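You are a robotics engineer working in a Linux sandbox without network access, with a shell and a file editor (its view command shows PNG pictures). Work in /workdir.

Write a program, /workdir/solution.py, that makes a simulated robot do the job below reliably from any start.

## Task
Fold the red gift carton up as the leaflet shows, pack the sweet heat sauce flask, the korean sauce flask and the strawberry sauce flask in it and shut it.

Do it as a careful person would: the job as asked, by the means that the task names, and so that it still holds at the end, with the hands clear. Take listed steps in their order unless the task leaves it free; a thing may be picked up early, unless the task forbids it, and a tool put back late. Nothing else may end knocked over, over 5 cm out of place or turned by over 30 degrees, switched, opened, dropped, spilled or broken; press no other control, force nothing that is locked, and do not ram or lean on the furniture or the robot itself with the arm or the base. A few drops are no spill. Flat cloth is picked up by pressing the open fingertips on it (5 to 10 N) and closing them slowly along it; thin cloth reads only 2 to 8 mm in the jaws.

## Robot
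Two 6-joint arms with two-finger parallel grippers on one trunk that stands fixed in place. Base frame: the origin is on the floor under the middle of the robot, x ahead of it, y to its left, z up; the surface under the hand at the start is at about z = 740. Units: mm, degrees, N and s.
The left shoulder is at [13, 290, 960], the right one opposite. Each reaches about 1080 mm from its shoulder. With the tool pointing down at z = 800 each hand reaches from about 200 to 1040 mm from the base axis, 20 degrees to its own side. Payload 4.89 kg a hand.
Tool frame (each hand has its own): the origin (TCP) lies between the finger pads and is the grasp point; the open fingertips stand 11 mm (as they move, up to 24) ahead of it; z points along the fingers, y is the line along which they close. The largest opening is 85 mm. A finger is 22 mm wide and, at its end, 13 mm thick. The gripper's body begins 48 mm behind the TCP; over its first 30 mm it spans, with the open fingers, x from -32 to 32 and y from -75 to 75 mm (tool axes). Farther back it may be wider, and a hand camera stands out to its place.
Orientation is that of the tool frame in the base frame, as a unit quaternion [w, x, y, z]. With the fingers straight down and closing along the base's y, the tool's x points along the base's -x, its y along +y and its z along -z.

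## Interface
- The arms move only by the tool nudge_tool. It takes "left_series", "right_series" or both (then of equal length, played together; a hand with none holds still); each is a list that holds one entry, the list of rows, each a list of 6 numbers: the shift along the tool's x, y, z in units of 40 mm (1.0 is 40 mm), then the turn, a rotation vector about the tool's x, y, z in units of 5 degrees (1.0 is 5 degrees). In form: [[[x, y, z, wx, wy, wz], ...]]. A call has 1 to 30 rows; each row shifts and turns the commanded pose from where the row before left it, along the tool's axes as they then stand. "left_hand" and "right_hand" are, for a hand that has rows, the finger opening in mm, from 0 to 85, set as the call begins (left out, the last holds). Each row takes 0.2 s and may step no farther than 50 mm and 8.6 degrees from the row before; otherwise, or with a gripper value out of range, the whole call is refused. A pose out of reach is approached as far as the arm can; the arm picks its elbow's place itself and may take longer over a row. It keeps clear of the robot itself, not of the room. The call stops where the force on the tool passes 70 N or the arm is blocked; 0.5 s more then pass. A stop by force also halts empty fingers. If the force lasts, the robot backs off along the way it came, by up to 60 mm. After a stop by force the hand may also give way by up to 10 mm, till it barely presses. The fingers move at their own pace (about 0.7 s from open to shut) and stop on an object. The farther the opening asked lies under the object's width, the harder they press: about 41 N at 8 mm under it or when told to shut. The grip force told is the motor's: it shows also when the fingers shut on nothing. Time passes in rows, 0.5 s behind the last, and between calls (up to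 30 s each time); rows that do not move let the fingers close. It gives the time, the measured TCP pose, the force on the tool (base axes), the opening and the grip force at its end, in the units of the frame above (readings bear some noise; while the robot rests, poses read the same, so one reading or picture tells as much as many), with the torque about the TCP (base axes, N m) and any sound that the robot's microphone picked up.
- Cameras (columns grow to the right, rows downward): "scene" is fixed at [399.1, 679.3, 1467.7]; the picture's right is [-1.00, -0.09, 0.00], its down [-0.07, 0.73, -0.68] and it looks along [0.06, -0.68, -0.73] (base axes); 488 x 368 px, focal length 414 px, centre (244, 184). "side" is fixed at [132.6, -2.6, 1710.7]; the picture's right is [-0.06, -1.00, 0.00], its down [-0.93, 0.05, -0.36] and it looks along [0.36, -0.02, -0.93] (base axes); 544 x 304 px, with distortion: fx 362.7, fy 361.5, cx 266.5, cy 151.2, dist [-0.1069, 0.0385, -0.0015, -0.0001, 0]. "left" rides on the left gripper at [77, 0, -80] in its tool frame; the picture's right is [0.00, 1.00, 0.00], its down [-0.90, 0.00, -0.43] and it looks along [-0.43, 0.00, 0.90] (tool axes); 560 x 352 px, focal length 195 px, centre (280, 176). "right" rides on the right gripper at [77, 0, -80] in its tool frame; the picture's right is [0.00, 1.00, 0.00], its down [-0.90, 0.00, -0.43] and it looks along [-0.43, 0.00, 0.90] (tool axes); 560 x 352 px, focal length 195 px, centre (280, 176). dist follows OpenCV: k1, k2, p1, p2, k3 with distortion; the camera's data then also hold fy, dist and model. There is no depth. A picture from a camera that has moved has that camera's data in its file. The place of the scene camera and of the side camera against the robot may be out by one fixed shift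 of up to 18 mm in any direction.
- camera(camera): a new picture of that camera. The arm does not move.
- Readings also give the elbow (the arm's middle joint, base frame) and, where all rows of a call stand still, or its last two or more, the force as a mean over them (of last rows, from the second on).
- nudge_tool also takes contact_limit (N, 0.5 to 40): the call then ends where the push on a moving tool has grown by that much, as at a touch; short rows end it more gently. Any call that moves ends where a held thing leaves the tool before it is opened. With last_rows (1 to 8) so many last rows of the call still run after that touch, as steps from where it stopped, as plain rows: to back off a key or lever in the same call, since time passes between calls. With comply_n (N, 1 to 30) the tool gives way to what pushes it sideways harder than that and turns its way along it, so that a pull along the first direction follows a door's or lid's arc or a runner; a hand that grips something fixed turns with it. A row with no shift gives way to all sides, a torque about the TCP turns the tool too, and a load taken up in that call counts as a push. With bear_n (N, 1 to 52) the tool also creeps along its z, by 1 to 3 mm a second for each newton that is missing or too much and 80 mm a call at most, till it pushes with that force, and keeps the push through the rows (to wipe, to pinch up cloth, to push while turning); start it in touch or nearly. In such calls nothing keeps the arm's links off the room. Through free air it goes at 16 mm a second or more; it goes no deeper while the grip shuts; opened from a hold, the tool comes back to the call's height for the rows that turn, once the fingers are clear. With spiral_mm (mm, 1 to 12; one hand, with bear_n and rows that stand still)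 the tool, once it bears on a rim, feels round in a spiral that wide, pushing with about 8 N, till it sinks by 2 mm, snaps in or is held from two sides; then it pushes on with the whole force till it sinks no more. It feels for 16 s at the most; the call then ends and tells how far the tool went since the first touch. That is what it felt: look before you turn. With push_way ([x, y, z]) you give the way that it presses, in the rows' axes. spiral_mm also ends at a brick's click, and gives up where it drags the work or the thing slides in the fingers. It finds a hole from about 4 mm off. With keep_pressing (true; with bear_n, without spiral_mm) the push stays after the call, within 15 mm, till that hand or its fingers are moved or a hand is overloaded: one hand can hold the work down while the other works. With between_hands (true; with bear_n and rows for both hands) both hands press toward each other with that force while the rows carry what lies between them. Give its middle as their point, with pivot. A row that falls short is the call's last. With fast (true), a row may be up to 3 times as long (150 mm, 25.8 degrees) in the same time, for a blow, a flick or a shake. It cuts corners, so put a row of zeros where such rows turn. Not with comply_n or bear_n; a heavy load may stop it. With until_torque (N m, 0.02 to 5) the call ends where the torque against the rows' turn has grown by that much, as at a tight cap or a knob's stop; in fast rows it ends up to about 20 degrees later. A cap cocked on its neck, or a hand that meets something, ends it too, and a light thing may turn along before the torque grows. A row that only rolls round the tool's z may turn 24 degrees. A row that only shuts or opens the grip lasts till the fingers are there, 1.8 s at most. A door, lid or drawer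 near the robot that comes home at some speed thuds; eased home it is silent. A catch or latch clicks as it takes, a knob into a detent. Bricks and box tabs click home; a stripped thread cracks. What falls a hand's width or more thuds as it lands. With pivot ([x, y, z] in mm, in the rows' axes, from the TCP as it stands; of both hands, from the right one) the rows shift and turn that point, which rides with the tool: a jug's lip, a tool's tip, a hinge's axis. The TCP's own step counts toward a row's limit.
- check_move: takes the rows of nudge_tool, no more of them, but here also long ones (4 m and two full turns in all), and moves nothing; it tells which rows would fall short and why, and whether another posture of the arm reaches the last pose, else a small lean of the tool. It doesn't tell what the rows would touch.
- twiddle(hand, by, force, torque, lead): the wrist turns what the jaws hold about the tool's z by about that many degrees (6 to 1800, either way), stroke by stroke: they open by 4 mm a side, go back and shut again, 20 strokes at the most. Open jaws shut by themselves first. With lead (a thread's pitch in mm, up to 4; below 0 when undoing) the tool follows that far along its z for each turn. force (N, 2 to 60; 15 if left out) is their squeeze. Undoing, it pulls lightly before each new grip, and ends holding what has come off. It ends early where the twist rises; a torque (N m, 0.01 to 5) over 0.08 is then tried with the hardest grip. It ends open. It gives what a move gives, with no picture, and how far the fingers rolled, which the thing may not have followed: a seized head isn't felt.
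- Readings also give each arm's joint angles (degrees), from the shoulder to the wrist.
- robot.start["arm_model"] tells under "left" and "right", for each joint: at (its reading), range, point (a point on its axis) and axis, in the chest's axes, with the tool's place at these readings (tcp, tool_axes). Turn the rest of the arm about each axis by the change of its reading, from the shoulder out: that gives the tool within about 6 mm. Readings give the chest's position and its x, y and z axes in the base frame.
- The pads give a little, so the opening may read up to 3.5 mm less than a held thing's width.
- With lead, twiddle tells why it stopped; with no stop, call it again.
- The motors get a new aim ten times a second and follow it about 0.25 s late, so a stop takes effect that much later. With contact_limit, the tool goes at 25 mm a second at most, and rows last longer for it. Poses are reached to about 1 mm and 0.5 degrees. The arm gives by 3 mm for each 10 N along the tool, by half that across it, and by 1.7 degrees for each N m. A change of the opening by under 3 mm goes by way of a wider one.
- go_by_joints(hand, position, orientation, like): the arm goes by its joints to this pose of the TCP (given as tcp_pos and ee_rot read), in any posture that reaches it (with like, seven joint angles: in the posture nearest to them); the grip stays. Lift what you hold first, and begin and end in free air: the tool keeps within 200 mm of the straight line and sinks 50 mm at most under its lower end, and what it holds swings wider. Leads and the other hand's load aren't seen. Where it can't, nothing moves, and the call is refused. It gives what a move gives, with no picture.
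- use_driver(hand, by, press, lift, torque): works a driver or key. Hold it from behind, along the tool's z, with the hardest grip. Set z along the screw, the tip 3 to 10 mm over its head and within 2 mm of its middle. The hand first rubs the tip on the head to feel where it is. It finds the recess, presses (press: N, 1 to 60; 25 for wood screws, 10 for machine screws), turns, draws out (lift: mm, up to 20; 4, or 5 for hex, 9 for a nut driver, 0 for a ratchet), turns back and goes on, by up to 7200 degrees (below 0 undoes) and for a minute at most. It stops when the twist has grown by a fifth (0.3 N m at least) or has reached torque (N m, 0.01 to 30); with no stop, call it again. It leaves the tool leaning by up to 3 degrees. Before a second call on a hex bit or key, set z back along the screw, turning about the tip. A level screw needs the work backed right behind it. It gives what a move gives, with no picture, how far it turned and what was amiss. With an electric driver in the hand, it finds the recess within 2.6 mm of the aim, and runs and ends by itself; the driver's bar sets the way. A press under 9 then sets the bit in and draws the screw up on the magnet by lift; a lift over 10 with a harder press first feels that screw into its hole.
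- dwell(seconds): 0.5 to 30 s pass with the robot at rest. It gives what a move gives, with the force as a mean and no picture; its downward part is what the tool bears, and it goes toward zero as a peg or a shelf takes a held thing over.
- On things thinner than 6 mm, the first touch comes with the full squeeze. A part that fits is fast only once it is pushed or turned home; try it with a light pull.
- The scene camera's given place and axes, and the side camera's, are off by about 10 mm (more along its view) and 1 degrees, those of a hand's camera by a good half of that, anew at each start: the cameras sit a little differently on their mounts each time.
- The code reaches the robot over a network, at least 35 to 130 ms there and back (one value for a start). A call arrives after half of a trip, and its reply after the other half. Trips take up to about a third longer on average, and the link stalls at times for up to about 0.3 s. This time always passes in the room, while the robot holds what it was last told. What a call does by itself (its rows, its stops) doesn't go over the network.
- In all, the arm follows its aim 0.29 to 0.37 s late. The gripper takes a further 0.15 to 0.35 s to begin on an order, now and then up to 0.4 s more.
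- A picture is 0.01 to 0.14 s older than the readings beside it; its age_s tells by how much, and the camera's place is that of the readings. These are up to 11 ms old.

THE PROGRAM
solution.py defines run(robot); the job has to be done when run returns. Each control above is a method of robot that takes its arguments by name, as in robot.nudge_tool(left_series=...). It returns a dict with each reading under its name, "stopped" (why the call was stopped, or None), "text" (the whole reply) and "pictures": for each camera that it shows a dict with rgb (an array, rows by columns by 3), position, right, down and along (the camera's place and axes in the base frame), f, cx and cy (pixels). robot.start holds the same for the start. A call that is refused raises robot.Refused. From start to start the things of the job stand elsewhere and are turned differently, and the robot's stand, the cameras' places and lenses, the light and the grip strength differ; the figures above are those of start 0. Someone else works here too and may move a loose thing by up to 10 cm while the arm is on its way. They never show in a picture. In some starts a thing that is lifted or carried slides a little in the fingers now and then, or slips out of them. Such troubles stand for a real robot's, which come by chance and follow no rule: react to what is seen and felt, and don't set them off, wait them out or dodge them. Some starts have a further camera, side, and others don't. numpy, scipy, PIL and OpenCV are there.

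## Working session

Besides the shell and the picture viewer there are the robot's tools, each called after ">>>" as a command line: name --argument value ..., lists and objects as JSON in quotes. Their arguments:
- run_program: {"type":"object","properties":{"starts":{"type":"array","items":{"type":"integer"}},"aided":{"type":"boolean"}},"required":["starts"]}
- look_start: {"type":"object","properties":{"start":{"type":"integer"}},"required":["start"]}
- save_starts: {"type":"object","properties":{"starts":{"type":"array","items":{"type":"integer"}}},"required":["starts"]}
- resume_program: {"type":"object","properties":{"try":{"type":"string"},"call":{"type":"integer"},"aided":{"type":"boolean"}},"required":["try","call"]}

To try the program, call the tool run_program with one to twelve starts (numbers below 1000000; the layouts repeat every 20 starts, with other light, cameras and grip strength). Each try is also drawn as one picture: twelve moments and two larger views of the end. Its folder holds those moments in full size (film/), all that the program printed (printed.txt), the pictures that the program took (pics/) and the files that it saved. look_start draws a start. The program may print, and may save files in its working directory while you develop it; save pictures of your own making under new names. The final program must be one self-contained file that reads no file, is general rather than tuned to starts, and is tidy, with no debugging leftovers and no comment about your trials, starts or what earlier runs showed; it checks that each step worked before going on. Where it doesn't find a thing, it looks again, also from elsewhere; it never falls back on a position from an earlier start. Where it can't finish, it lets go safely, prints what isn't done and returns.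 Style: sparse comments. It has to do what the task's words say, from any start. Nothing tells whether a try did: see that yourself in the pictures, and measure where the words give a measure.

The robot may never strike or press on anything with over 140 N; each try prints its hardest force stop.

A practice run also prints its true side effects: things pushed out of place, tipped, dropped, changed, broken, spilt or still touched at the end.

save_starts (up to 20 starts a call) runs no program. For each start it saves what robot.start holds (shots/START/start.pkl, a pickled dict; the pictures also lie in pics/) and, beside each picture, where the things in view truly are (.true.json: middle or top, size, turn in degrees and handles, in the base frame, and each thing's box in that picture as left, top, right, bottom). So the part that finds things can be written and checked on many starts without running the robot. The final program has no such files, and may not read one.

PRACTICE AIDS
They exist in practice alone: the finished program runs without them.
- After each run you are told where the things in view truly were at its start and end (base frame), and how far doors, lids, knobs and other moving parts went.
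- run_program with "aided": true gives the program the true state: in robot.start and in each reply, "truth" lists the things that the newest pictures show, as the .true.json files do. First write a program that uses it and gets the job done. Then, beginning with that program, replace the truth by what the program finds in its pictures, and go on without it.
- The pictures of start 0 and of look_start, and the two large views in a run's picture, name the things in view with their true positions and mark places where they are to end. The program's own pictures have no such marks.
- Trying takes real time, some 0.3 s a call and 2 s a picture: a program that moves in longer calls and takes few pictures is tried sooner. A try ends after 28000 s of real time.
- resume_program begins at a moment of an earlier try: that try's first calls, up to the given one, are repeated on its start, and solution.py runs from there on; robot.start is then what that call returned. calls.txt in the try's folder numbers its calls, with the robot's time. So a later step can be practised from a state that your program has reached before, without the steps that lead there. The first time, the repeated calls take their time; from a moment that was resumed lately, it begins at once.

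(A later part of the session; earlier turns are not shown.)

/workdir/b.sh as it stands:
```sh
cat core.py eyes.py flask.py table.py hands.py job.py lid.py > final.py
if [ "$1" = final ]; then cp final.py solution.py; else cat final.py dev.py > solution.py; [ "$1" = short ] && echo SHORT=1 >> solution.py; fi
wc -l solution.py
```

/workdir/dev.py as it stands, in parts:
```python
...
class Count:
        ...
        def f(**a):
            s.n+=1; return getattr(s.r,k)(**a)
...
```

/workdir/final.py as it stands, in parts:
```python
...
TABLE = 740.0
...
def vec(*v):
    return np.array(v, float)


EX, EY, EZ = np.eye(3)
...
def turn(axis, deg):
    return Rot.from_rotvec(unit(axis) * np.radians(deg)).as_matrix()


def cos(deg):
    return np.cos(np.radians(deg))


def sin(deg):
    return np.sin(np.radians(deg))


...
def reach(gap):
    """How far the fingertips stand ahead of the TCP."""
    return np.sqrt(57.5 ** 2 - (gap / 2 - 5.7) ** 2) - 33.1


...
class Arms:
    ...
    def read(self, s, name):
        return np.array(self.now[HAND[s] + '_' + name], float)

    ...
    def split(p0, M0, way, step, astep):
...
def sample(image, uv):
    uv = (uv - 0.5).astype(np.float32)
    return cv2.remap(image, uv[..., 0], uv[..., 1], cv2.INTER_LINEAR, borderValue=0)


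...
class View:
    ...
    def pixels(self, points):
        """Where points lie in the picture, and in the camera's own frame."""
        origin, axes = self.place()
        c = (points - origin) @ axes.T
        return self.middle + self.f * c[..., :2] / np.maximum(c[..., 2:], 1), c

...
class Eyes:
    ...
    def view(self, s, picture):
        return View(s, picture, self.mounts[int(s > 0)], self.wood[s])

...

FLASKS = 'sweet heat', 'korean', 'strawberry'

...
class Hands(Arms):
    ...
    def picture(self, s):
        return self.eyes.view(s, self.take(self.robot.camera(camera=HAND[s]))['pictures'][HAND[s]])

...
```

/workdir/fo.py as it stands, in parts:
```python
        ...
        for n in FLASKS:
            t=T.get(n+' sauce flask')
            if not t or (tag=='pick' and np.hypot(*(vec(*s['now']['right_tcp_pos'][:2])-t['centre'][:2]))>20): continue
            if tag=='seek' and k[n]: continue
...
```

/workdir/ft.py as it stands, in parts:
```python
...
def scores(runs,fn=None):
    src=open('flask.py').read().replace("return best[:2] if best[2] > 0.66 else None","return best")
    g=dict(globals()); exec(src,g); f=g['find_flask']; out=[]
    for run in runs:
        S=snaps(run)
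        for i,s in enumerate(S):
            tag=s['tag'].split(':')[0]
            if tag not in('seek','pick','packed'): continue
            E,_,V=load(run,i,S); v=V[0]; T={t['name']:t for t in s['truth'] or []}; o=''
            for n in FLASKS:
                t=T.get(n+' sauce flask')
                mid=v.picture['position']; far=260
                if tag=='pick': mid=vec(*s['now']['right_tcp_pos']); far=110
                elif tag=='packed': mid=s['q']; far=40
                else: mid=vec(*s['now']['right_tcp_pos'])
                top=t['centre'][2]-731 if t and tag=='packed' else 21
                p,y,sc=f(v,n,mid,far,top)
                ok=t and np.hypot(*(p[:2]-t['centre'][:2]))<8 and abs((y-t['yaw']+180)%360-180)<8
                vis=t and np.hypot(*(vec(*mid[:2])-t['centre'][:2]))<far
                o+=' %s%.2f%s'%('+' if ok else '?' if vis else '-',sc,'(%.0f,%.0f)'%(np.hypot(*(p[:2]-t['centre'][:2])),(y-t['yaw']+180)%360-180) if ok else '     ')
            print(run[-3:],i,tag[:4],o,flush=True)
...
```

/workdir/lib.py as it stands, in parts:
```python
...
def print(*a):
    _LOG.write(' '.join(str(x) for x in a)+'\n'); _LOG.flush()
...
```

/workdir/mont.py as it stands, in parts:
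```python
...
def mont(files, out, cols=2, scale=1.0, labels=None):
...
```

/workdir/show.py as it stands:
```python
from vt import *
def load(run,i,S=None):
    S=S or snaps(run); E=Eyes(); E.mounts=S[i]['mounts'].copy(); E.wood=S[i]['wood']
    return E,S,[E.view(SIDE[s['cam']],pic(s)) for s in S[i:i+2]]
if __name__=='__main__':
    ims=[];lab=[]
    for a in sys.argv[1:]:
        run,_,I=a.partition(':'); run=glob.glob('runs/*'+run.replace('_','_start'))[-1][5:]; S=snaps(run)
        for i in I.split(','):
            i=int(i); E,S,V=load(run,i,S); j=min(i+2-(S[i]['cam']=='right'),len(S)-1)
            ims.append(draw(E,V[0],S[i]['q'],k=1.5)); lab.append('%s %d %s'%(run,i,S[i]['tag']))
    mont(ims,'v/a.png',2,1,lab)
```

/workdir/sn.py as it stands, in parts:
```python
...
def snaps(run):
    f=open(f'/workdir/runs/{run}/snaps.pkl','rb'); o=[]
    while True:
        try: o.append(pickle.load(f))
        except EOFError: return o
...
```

View /workdir/v/a.png

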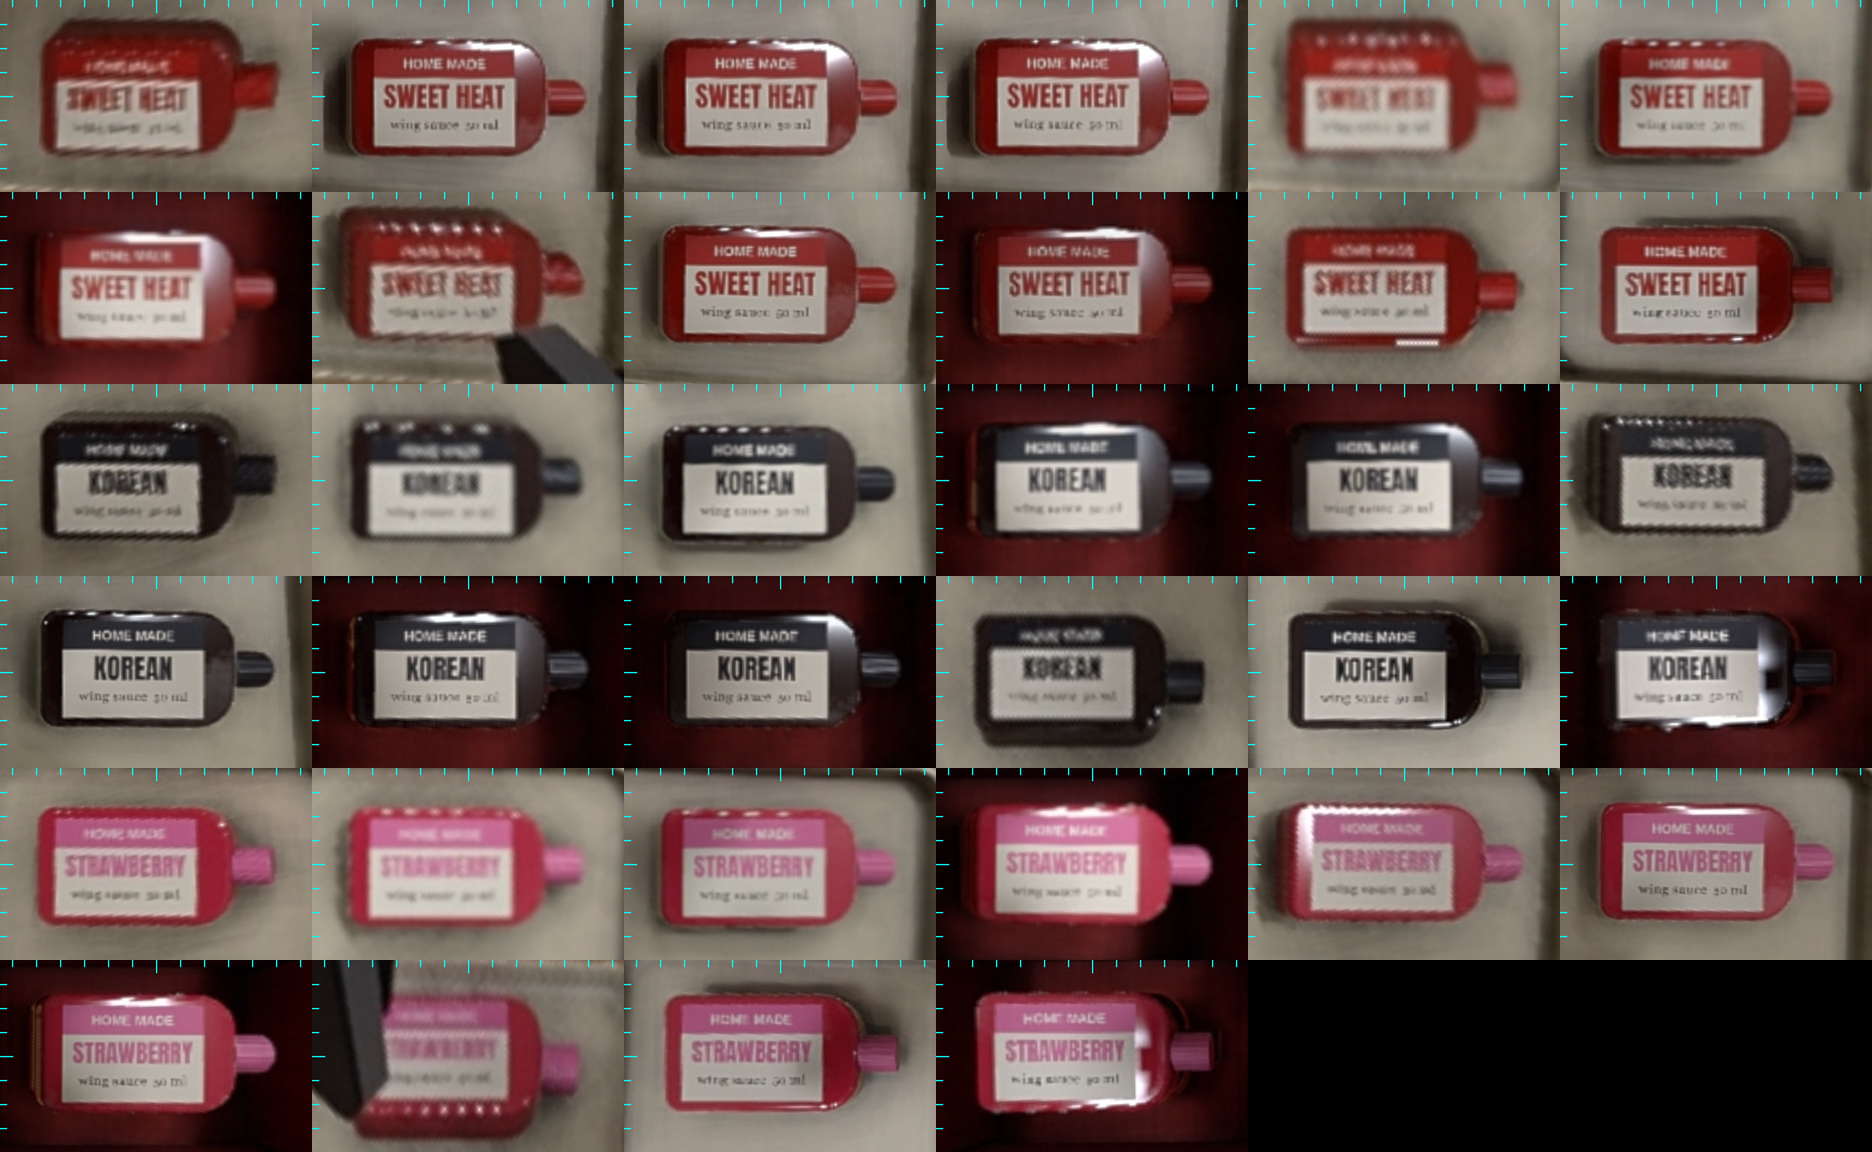

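```bash
cd /workdir && cp flask.py flask_v1.py && cat > flask.py <<'E'


FLASKS = 'sweet heat', 'korean', 'strawberry'


def find_flask(view, name, middle, far, top=21):
    """The middle and the yaw of the named flask within far of middle, by the print and the colour of its label."""
    middle = vec(*middle[:2], TABLE + top)
    white = np.sqrt(np.maximum(view.rgb[..., 1] - np.maximum(view.rgb[..., 0] - view.rgb[..., 1], 0), 25))
    white = cv2.GaussianBlur(white, (0, 0), 1.2 * view.f / max(80, view.pixels(middle)[1][2]))
    layers = np.dstack([white, view.tint + np.float32((0.17, 0.2)), np.ones_like(white)])
    word = 17 if name == 'korean' else 25

    def grid(more, pitch):
        return np.meshgrid(*(pitch * np.arange(-((d + more) // pitch), (d + more) // pitch + 1) for d in (37, 21)))

    def match(middle, far, yaw, pitch):
        def band(y0, height, length):
            return np.float32(np.clip((height - abs(y - y0)) / pitch + 0.5, 0, 1) * np.clip((length - abs(x)) / pitch + 0.5, 0, 1))

        x, y = grid(0, pitch)
        look = band(-6.5, 14.5, 29.5) - 0.55 * band(0, 5, word) - 0.15 * band(-12, 2, 22) + 0.35 * band(14, 2.5, 17)
        look, paint = cv2.GaussianBlur(look, (0, 0), 1.8 / pitch), band(0, 19, 37) - band(-6.5, 17, 32).clip(0, band(0, 19, 37))
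        x, y = grid(far, pitch)
        places = middle + np.stack([x, y, 0 * x], -1) @ turn(EZ, yaw).T
        uv, c = view.pixels(places)
        uv[c[..., 2] < 10] = -9
        white, *others = cv2.split(sample(layers, uv))
        u, v, seen = (cv2.matchTemplate(layer, paint / paint.sum(), cv2.TM_CCORR) for layer in others)
        kind = np.where(u < 0.25, 1, np.where(v < -0.15 * u, 2, 0))
        score = cv2.matchTemplate(white, look, cv2.TM_CCOEFF_NORMED) * (seen > 0.9) * (kind == FLASKS.index(name))
        score *= cv2.matchTemplate(white, (look - look.mean()) / look.var() / look.size, cv2.TM_CCORR) > 1.5
        i, j = np.unravel_index(score.argmax(), score.shape)
        return places[i + len(look) // 2, j + len(look.T) // 2], yaw, score[i, j]

    rough = sorted((match(middle, far + 10, yaw, 2.5) for yaw in range(0, 360, 10)), key=lambda m: -m[2])[:5]
    place, yaw, score = max((match(place, 6, yaw + d, 1) for place, yaw, _ in rough for d in np.arange(-6, 7, 1.5)), key=lambda m: m[2])
    return (place + 10 * vec(cos(yaw), sin(yaw), 0), yaw) if score > 0.8 else None
E
sed -i 's/replace("return best\[:2\] if best\[2\] > 0.66 else None","return best")/replace(", yaw) if score > 0.8 else None",", yaw, score)")/' ft.py
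(python3 ft.py 046_start200 046_start207 045_start4 045_start12 > /tmp/a.txt & python3 ft.py 046_start213 046_start217 045_start14 045_start19 > /tmp/b.txt; wait); paste /tmp/a.txt /tmp/b.txt
```

```text
200 72 seek  +0.94(2,-0) +0.96(1,-0) +0.96(3,0)	213 80 seek  +0.97(2,-1) +0.97(2,-1) +0.74(2,3)
200 73 pick  +0.85(1,-4) +0.93(1,-2) -0.56     	213 81 pick  +0.90(2,-1) +0.93(3,-2) -0.64     
200 74 seek  +0.94(2,1) +0.96(1,-0) ?0.92     	213 84 pack  +0.82(1,-2) --0.00      --0.00     
200 75 pick  +0.81(1,-4) +0.93(1,-2) -0.56     	213 85 seek  -0.86      +0.97(3,0) +0.74(2,3)
200 76 seek  -0.81      -0.82      -0.69     	213 86 pick  -0.73      +0.92(2,-1) +0.96(2,-2)
200 77 seek  ?0.81      +0.95(3,-0) +0.95(3,-1)	213 89 pack  ?0.77      +0.85(2,-1) -0.74     
200 78 seek  -0.79      -0.81      -0.57     	213 90 pack  ?0.78      +0.83(2,-1) -0.78     
200 79 seek  +0.96(2,-0) +0.97(1,-0) +0.97(1,-1)	213 91 seek  -0.87      -0.84      +0.71(2,3)
200 80 pick  +0.79(1,-4) +0.92(1,-2) -0.57     	213 92 seek  -0.80      -0.81      +0.97(3,-1)
207 76 seek  +0.97(2,0) +0.97(2,0) +0.98(1,0)	213 93 pick  -0.72      -0.72      +0.88(2,-1)
207 77 pick  +0.95(0,0) +0.96(0,0) -0.69     	213 96 pack  ?0.75      ?-0.00      +0.88(2,-1)
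207 80 pack  ?0.83      --0.00      --0.00     	217 72 seek  +0.95(3,0) +0.96(3,-1) +0.89(5,0)
207 81 seek  -0.75      +0.97(2,-1) +0.98(2,0)	217 73 pick  +0.94(2,-1) +0.90(2,-2) -0.66     
207 82 pick  -0.73      +0.95(1,0) +0.97(1,1)	217 76 pack  +0.91(2,1) --0.00      --0.00     
207 85 pack  ?0.80      +0.83(1,-0) -0.77     	217 77 seek  -0.83      +0.96(3,-1) +0.89(5,0)
207 86 pack  ?0.77      +0.85(0,-0) -0.78     	217 78 pick  -0.64      +0.93(2,-2) ?0.79     
207 87 seek  -0.76      -0.79      +0.98(1,0)	217 81 pack  ?0.79      +0.92(3,2) -0.80     
207 88 pick  -0.53      -0.72      +0.97(1,0)	217 82 seek  -0.82      -0.82      +0.91(5,0)
207 91 pack  ?0.75      ?-0.00      +0.89(1,-0)	217 83 pick  -0.67      -0.69      +0.94(3,0)
rt4 18 seek  +0.94(1,-0) +0.97(0,-0) +0.95(1,-1)	217 86 pack  ?0.73      ?-0.00      +0.94(3,-0)
rt4 19 seek  +0.94(0,-0) +0.97(0,-0) +0.96(1,-1)	t14 22 seek  +0.95(2,0) +0.95(3,0) +0.96(4,-0)
rt4 20 seek  +0.94(1,-0) +0.97(0,-0) +0.96(1,-1)	t14 23 seek  +0.96(2,0) +0.95(3,0) +0.96(4,1)
t12 18 seek  +0.94(2,0) +0.96(2,0) +0.94(3,0)	t14 24 seek  +0.96(2,0) +0.95(3,0) +0.96(3,0)
t12 19 seek  +0.95(2,-0) +0.95(2,-1) +0.94(3,-1)	t19 14 seek  +0.97(3,0) +0.97(3,0) +0.97(2,-0)
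t12 20 seek  +0.94(2,-0) +0.96(3,0) +0.94(3,-1)	t19 15 seek  +0.97(3,0) +0.97(2,-2) +0.97(2,0)
	t19 16 seek  +0.96(3,0) +0.97(3,0) +0.97(3,-0)
```

```bash
cd /workdir && cat > flask.py <<'E'


FLASKS = 'sweet heat', 'korean', 'strawberry'


def find_flask(view, name, middle, far, top=21):
    """The middle and the yaw of the named flask within far of middle, by its outline, its colour and its label's print."""
    middle = vec(*middle[:2], TABLE + top)
    white = np.sqrt(np.maximum(view.rgb[..., 1] - np.maximum(view.rgb[..., 0] - view.rgb[..., 1], 0), 25))
    white = cv2.GaussianBlur(white, (0, 0), view.f / max(80, view.pixels(middle)[1][2]))
    layers = np.dstack([white, view.tint + np.float32((0.17, 0.2)), np.ones_like(white)])

    def grid(more, pitch):
        return np.meshgrid(*(pitch * np.arange(-((d + more) // pitch), (d + more) // pitch + 1) for d in (50, 22)))

    def match(middle, far, yaw, pitch):
        def patch(x0, length, y0, width):
            return np.float32(np.clip((length - abs(x - x0)) / pitch + 0.5, 0, 1) * np.clip((width - abs(y - y0)) / pitch + 0.5, 0, 1))

        def mean(layer, part):
            return cv2.matchTemplate(layer, part / part.sum(), cv2.TM_CCORR)

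        x, y = grid(0, pitch)
        word, small, head = patch(-10, 17 if name == 'korean' else 25, 0, 5), patch(-10, 22, -12, 2), patch(-10, 17, 14, 2.5)
        look = cv2.GaussianBlur(patch(-10, 29.5, -6.5, 14.5) - 0.55 * word - 0.15 * small + 0.35 * head, (0, 0), 1.8 / pitch)
        plain, paint = patch(-10, 27, -13, 6), patch(-10, 29, 15, 5)
        darker = (word, 0.5), (patch(-44, 2.5, -5, 12), 1), (patch(25, 3.5, -5, 10), 1), (patch(40, 6, 0, 4), 0.8)
        x, y = grid(far, pitch)
        places = middle + np.stack([x, y, 0 * x], -1) @ turn(EZ, yaw).T
        uv, c = view.pixels(places)
        uv[c[..., 2] < 10] = -9
        white, *others = cv2.split(sample(layers, uv))
        u, v, seen = (mean(layer, paint) for layer in others)
        kind = np.where(u < 0.25, 1, np.where(v < -0.15 * u, 2, 0))
        bright = mean(white, plain)
        contrast = np.maximum(bright - mean(white, paint), 1.5)
        parts = [np.clip((bright - mean(white, part)) / contrast / usual, 0, 0.8) / 0.8 for part, usual in darker]
        label = int(24 / pitch)
        score = cv2.matchTemplate(white[:, :-label], look[:, :-label], cv2.TM_CCOEFF_NORMED)
        ncc=score.copy()
        score *= (0.6 + 0.4 * np.mean(parts, 0) ** 2) * (seen > 0.9) * (kind == FLASKS.index(name))
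        i, j = np.unravel_index(score.argmax(), score.shape)
        return places[i + len(look) // 2, j + len(look.T) // 2], yaw, score[i, j], [ncc[i,j],contrast[i,j],u[i,j],v[i,j]]+[p[i,j] for p in parts]

    rough = sorted((match(middle, far, yaw, 2.5) for yaw in range(0, 360, 10)), key=lambda m: -m[2])[:5]
    best = max((match(place, 6, yaw + d, 1) for place, yaw, *_ in rough for d in np.arange(-6, 7, 1.5)), key=lambda m: m[2])
    return best[:2] if best[2] > 0.8 else None
E
cat > ft.py <<'E'
from show import *
from multiprocessing import Pool
cv2.setNumThreads(1)
src=open('flask.py').read(); src=re.sub(r"return best\[:2\] if .* else None","return best",src)
g=dict(globals()); exec(src,g); f=g['find_flask']
def one(run):
    out=[]; S=snaps(run)
    for i,s in enumerate(S):
        tag=s['tag'].split(':')[0]
        if tag not in('seek','pick','packed') or (run<'046' and i<len(S)-1): continue
        E,_,V=load(run,i,S); v=V[0]; T={t['name']:t for t in s['truth'] or []}
        for n in FLASKS:
            t=T.get(n+' sauce flask'); mid=vec(*s['now']['right_tcp_pos']); far=dict(seek=260,pick=110,packed=40)[tag]
            if tag=='packed': mid=s['q']
            top=t['centre'][2]-731 if t and tag=='packed' else 21
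            p,y,sc,*x=f(v,n,mid,far,top)
            e=(np.hypot(*(p[:2]-t['centre'][:2])),(y-t['yaw']+180)%360-180) if t else (99,99)
            out.append((e[0]<8 and abs(e[1])<8,float(sc),run,i,tag,n,p[:2],e,x))
    return out
if __name__=='__main__':
    O=sum(Pool(2).map(one,[r[5:] for a in sys.argv[1:] for r in sorted(glob.glob('runs/'+a+'*'))],1),[])
    np.set_printoptions(precision=2)
    for ok in(1,0):
        A=sorted([o for o in O if o[0]==ok],key=lambda o:o[1]*(1 if ok else -1)); print(ok,len(A),np.percentile([o[1] for o in A],[10,50,90]))
        for o in A[:12]: print('  %.2f'%o[1],o[2][-3:],*o[3:6],np.round(o[7]),np.array(o[8]))
    print('err',np.percentile([np.abs(o[7]) for o in O if o[0] and o[4]=='pick'],[50,90,100],axis=0))
E
time python3 ft.py 045 046
```

```text
1 71 [0.82 0.91 0.96]
  0.69 213 91 seek strawberry [2. 0.] [[ 0.69  5.09  0.39 -0.26  1.    1.    1.    1.  ]]
  0.72 213 80 seek strawberry [ 2. -1.] [[ 0.72  5.01  0.38 -0.26  1.    1.    1.    1.  ]]
  0.72 213 85 seek strawberry [2. 0.] [[ 0.72  5.06  0.4  -0.26  1.    1.    1.    1.  ]]
  0.77 200 80 pick sweet heat [ 1. -4.] [[ 0.77  6.29  0.7  -0.05  1.    1.    1.    1.  ]]
  0.78 217 78 pick strawberry [4. 2.] [[ 0.78  5.11  0.61 -0.35  1.    1.    1.    1.  ]]
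  0.78 200 75 pick sweet heat [ 2. -4.] [[ 0.78  6.13  0.69 -0.05  1.    1.    1.    1.  ]]
  0.81 200 73 pick sweet heat [ 2. -4.] [[ 0.81  5.94  0.7  -0.04  1.    1.    1.    1.  ]]
  0.82 207 85 packed korean [2. 2.] [[ 0.82  3.89 -0.02 -0.11  1.    1.    1.    1.  ]]
  0.83 213 89 packed korean [3. 0.] [[ 0.83  3.97 -0.02 -0.12  1.    1.    1.    1.  ]]
  0.83 213 90 packed korean [3. 0.] [[ 0.83  4.78  0.02 -0.12  1.    1.    1.    1.  ]]
  0.86 217 78 pick korean [ 1. -1.] [[ 0.86  5.83  0.   -0.12  1.    1.    1.    1.  ]]
  0.86 217 73 pick korean [ 2. -2.] [[ 0.86  5.07  0.02 -0.11  1.    1.    1.    1.  ]]
0 58 [0.33 0.69 0.78]
  0.84 213 91 seek sweet heat [ 178. -144.] [[0.84 2.44 0.27 0.31 1.   1.   1.   0.97]]
  0.83 213 85 seek sweet heat [ 177. -144.] [[0.84 2.35 0.27 0.32 1.   1.   1.   0.97]]
  0.82 207 80 packed sweet heat [ 31. 178.] [[ 0.82  8.6   0.93 -0.06  1.    1.    1.    1.  ]]
  0.82 213 84 packed sweet heat [  29. -180.] [[ 0.82  7.11  1.01 -0.04  1.    1.    1.    1.  ]]
  0.78 213 92 seek sweet heat [ 168. -124.] [[0.78 2.72 0.28 0.31 1.   1.   1.   1.  ]]
  0.78 217 82 seek sweet heat [208. 112.] [[0.78 2.41 0.27 0.34 1.   1.   1.   1.  ]]
  0.77 200 78 seek korean [ 329. -170.] [[0.77 1.5  0.23 0.26 1.   1.   1.   1.  ]]
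  0.77 217 77 seek sweet heat [209. 110.] [[0.78 2.61 0.29 0.33 1.   0.91 0.99 1.  ]]
  0.77 213 90 packed sweet heat [  29. -178.] [[ 0.77  7.    1.04 -0.04  1.    1.    1.    1.  ]]
  0.76 217 81 packed sweet heat [31. 22.] [[ 0.76  6.52  0.74 -0.07  1.    1.    1.    1.  ]]
  0.76 213 89 packed sweet heat [  26. -178.] [[ 0.76  7.65  1.05 -0.04  1.    1.    1.    1.  ]]
  0.76 217 81 packed strawberry [540.  -2.] [[ 0.76  6.46  0.44 -0.12  1.    1.    1.    1.  ]]
err [[1.5  1.5 ]
 [2.39 3.5 ]
 [3.77 4.5 ]]
real	4m22.742s
user	6m43.746s
sys	0m3.176s
```

```bash
cd /workdir && cat > flask.py <<'E'


FLASKS = 'sweet heat', 'korean', 'strawberry'


def find_flask(view, name, middle, far, top=21):
    """The middle and the yaw of the named flask within far of middle, by the print and the colours of its label."""
    middle = vec(*middle[:2], TABLE + top)
    white = np.sqrt(np.maximum(view.rgb[..., 1] - np.maximum(view.rgb[..., 0] - view.rgb[..., 1], 0), 25))
    white = cv2.GaussianBlur(white, (0, 0), view.f / max(80, view.pixels(middle)[1][2]))
    layers = np.dstack([white, view.tint + np.float32((0.17, 0.2)), np.ones_like(white)])

    def grid(more, pitch):
        return np.meshgrid(*(pitch * np.arange(-((d + more) // pitch), (d + more) // pitch + 1) for d in (35, 20)))

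    def mean(layer, part):
        return cv2.matchTemplate(layer, part / part.sum(), cv2.TM_CCORR)

    def match(middle, far, yaw, pitch):
        def band(y0, width, length):
            return np.float32(np.clip((width - abs(y - y0)) / pitch + 0.5, 0, 1) * np.clip((length - abs(x)) / pitch + 0.5, 0, 1))

        x, y = grid(0, pitch)
        word = band(2, 5, 17 if name == 'korean' else 25)
        look = band(-4.5, 14.5, 29.5) - 0.55 * word - 0.15 * band(-10, 2, 22) + 0.35 * band(16, 2.5, 17)
        plain, head = band(-11, 6, 27), band(16, 4, 29)
        x, y = grid(far, pitch)
        places = middle + np.stack([x, y, 0 * x], -1) @ turn(EZ, yaw).T
        uv, c = view.pixels(places)
        uv[c[..., 2] < 10] = -9
        white, u, v, seen = cv2.split(sample(layers, uv))
        red, yellow = mean(u, head), mean(v, head)
        kinds = (red > 0.4) & (abs(yellow / red.clip(0.4)) < 0.25), (abs(red) < 0.2) & (yellow < 0.05), (red > 0.2) & (yellow < -0.25 * red)
        score = cv2.matchTemplate(white, cv2.GaussianBlur(look, (0, 0), 1.8 / pitch), cv2.TM_CCOEFF_NORMED)
        score *= kinds[FLASKS.index(name)] & (mean(white, plain) > mean(white, head) + 2.5) & (mean(seen, plain + head) > 0.95)
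        i, j = np.unravel_index(score.argmax(), score.shape)
        return places[i + len(look) // 2, j + len(look.T) // 2], yaw, score[i, j], [red[i,j],yellow[i,j],mean(u,plain)[i,j],mean(v,plain)[i,j],(mean(white, plain)-mean(white,head))[i,j]]

    rough = sorted((match(middle, far + 10, yaw, 2.5) for yaw in range(0, 360, 10)), key=lambda m: -m[2])[:5]
    best = max((match(place, 6, yaw + d, 1) for place, yaw, *_ in rough for d in np.arange(-6, 7, 1.5)), key=lambda m: m[2])
    best = (best[0] + turn(EZ, best[1]) @ (10, 2, 0),) + best[1:]
    return best[:2] if best[2] > 0.8 else None
E
time OMP_NUM_THREADS=1 OPENBLAS_NUM_THREADS=1 python3 ft.py 045 046
```

```text
1 73 [0.87 0.95 0.97]
  0.77 213 91 seek strawberry [2. 2.] [[ 0.42 -0.27  0.01 -0.01  5.53]]
  0.77 217 78 pick strawberry [ 4. -2.] [[ 0.57 -0.35  0.02 -0.    5.  ]]
  0.81 213 80 seek strawberry [2. 2.] [[ 0.42 -0.27  0.01 -0.01  5.55]]
  0.81 213 85 seek strawberry [3. 2.] [[ 0.41 -0.27  0.01 -0.01  5.34]]
  0.85 213 90 packed korean [ 2. -1.] [[ 0.   -0.12  0.02 -0.    4.65]]
  0.85 200 80 pick sweet heat [ 0. -2.] [[ 0.67 -0.05  0.   -0.01  6.4 ]]
  0.86 200 75 pick sweet heat [ 1. -2.] [[ 0.67 -0.05  0.   -0.01  6.21]]
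  0.87 217 76 packed sweet heat [ 1. -0.] [[ 0.72 -0.04  0.01 -0.02  7.27]]
  0.87 207 86 packed korean [ 0. -0.] [[-0.01 -0.11  0.01 -0.    4.84]]
  0.88 207 80 packed sweet heat [ 0. -2.] [[ 0.62 -0.05  0.01 -0.01  7.51]]
  0.88 207 85 packed korean [ 1. -0.] [[-0.03 -0.11  0.01 -0.01  4.24]]
  0.88 213 84 packed sweet heat [ 2. -1.] [[ 0.71 -0.04  0.01 -0.01  6.41]]
0 56 [-0.    0.68  0.73]
  0.77 200 76 seek sweet heat [  4. -13.] [[0.97 0.12 0.06 0.02 4.74]]
  0.75 217 82 seek korean [598.  44.] [[0.1  0.01 0.16 0.2  3.27]]
  0.75 200 76 seek korean [  2. -16.] [[ 0.13 -0.04  0.02  0.02  4.43]]
  0.74 217 81 packed strawberry [568.  67.] [[ 0.21 -0.11  0.   -0.03  5.92]]
  0.73 217 81 packed sweet heat [21.  6.] [[ 0.43 -0.09  0.   -0.04  6.43]]
  0.73 207 85 packed sweet heat [ 19. 178.] [[ 0.87 -0.04  0.   -0.03  7.38]]
  0.73 213 90 packed sweet heat [  28. -176.] [[ 1.05 -0.04  0.01 -0.    7.02]]
  0.73 207 82 pick sweet heat [390. 141.] [[ 0.47  0.01  0.17 -0.11  6.1 ]]
  0.73 200 78 seek sweet heat [645. 167.] [[ 0.83 -0.    0.16  0.18  5.51]]
  0.72 207 86 packed sweet heat [  29. -178.] [[ 0.99 -0.06  0.01 -0.    8.29]]
  0.72 207 91 packed sweet heat [  28. -177.] [[ 0.94 -0.05  0.01 -0.01  8.75]]
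  0.72 213 96 packed sweet heat [  28. -174.] [[ 1.04 -0.05  0.01 -0.01  7.53]]
err [[1.66 0.5 ]
 [3.11 2.  ]
 [3.57 2.  ]]
real	4m4.081s
user	5m52.042s
sys	0m3.580s
```

```bash
cd /workdir && python3 - <<'E'
s=open('flask.py').read()
i=s.index("        return places[i + len(look)")
s=s[:i]+'''        return score[i, j], yaw, places[i + len(look) // 2, j + len(look.T) // 2]

    rough = sorted(match(middle, far + 10, yaw, 2.5) for yaw in range(0, 360, 10))[-5:]
    fine = [match(place, 6, yaw + d, 1) for _, yaw, place in rough for d in np.arange(-6, 7, 1.5)]
    score, yaw, label = max(fine, key=lambda found: found[0])
    return (label + turn(EZ, yaw) @ (10, 2, 0), yaw) if score > 0.8 else None
'''
open('flask.py','w').write(s)
E
./b.sh; cat > t7.py <<'E'
from show import *
ims=[]
for run in ('046_start207','046_start213','046_start217'):
    S=snaps(run); k=0
    for i,s in enumerate(S):
        if s['tag'].startswith('stow') and s['cam']=='right':
            E,_,V=load(run,i,S); v=V[0]; n=FLASKS[k]; k+=1; t={t['name']:t for t in s['truth']}.get(n+' sauce flask')
            p=vec(*s['now']['right_tcp_pos']); tip=p[2]-740-reach(48)
            r=find_flask(v,n,p,30,tip+5); print(run,n,p,round(tip),r,t and (t['centre'],t['yaw'],t['tilt']))
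            ims.append(v.picture['rgb'][:,:,::-1])
mont(ims[::2],'v/a.png',3,1)
E
python3 t7.py
```

```text
1319 solution.py
046_start207 sweet heat [521.  235.1 862.1] 101 (array([520.2, 240. , 845.7]), np.float64(91.5)) ([521.0, 236.0, 841.0], 91.0, 0)
046_start207 korean [518.2 235.6 859.3] 98 None ([518.0, 236.0, 838.0], 92.0, 1)
046_start207 strawberry [522.3 235.5 860.6] 99 (array([521.3, 240.3, 844.2]), np.float64(93.0)) ([522.0, 236.0, 840.0], 92.0, 0)
046_start213 sweet heat [520.2 234.9 861.1] 100 (array([519. , 241.4, 844.7]), np.float64(91.5)) ([520.0, 235.0, 840.0], 92.0, 0)
046_start213 korean [519.1 233.5 861.1] 100 None ([519.0, 234.0, 841.0], 93.0, 0)
046_start213 strawberry [523.8 235.4 859.4] 98 (array([522.5, 240.4, 843. ]), np.float64(91.5)) ([524.0, 235.0, 838.0], 92.0, 2)
046_start217 sweet heat [518.7 233.4 861.9] 100 (array([520.2, 242. , 845.5]), np.float64(273.0)) ([519.0, 233.0, 842.0], -87.0, 0)
046_start217 korean [520.6 234.1 861.8] 100 None ([521.0, 233.0, 841.0], -88.0, 0)
046_start217 strawberry [528.7 233.1 859.9] 98 (array([531. , 239.7, 843.5]), np.float64(271.5)) ([529.0, 232.0, 839.0], -88.0, 0)
```

```bash
cd /workdir && sed -i 's/tip+5/tip+10/' t7.py && sed -i 's/^ims=\[\]/ims=[]; exec(open("flask.py").read().replace("return (label +","print(round(float(score),2),end=\\" \\"); return (label +"))/' t7.py && python3 t7.py
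```

```text
0.87 046_start207 sweet heat [521.  235.1 862.1] 101 (array([520. , 234.9, 850.7]), np.float64(93.0)) ([521.0, 236.0, 841.0], 91.0, 0)
0.82 046_start207 korean [518.2 235.6 859.3] 98 (array([517.2, 235.4, 847.9]), np.float64(93.0)) ([518.0, 236.0, 838.0], 92.0, 1)
0.86 046_start207 strawberry [522.3 235.5 860.6] 99 (array([521.2, 236.3, 849.2]), np.float64(93.0)) ([522.0, 236.0, 840.0], 92.0, 0)
0.87 046_start213 sweet heat [520.2 234.9 861.1] 100 (array([518. , 236.3, 849.7]), np.float64(91.5)) ([520.0, 235.0, 840.0], 92.0, 0)
0.84 046_start213 korean [519.1 233.5 861.1] 100 (array([517.4, 234.9, 849.7]), np.float64(94.5)) ([519.0, 234.0, 841.0], 93.0, 0)
0.86 046_start213 strawberry [523.8 235.4 859.4] 98 (array([521.5, 235.3, 848. ]), np.float64(91.5)) ([524.0, 235.0, 838.0], 92.0, 2)
0.84 046_start217 sweet heat [518.7 233.4 861.9] 100 (array([521.2, 236. , 850.5]), np.float64(273.0)) ([519.0, 233.0, 842.0], -87.0, 0)
0.8 046_start217 korean [520.6 234.1 861.8] 100 (array([522.8, 235.2, 850.4]), np.float64(271.5)) ([521.0, 233.0, 841.0], -88.0, 0)
0.84 046_start217 strawberry [528.7 233.1 859.9] 98 (array([530.9, 234.2, 848.5]), np.float64(271.5)) ([529.0, 232.0, 839.0], -88.0, 0)
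```

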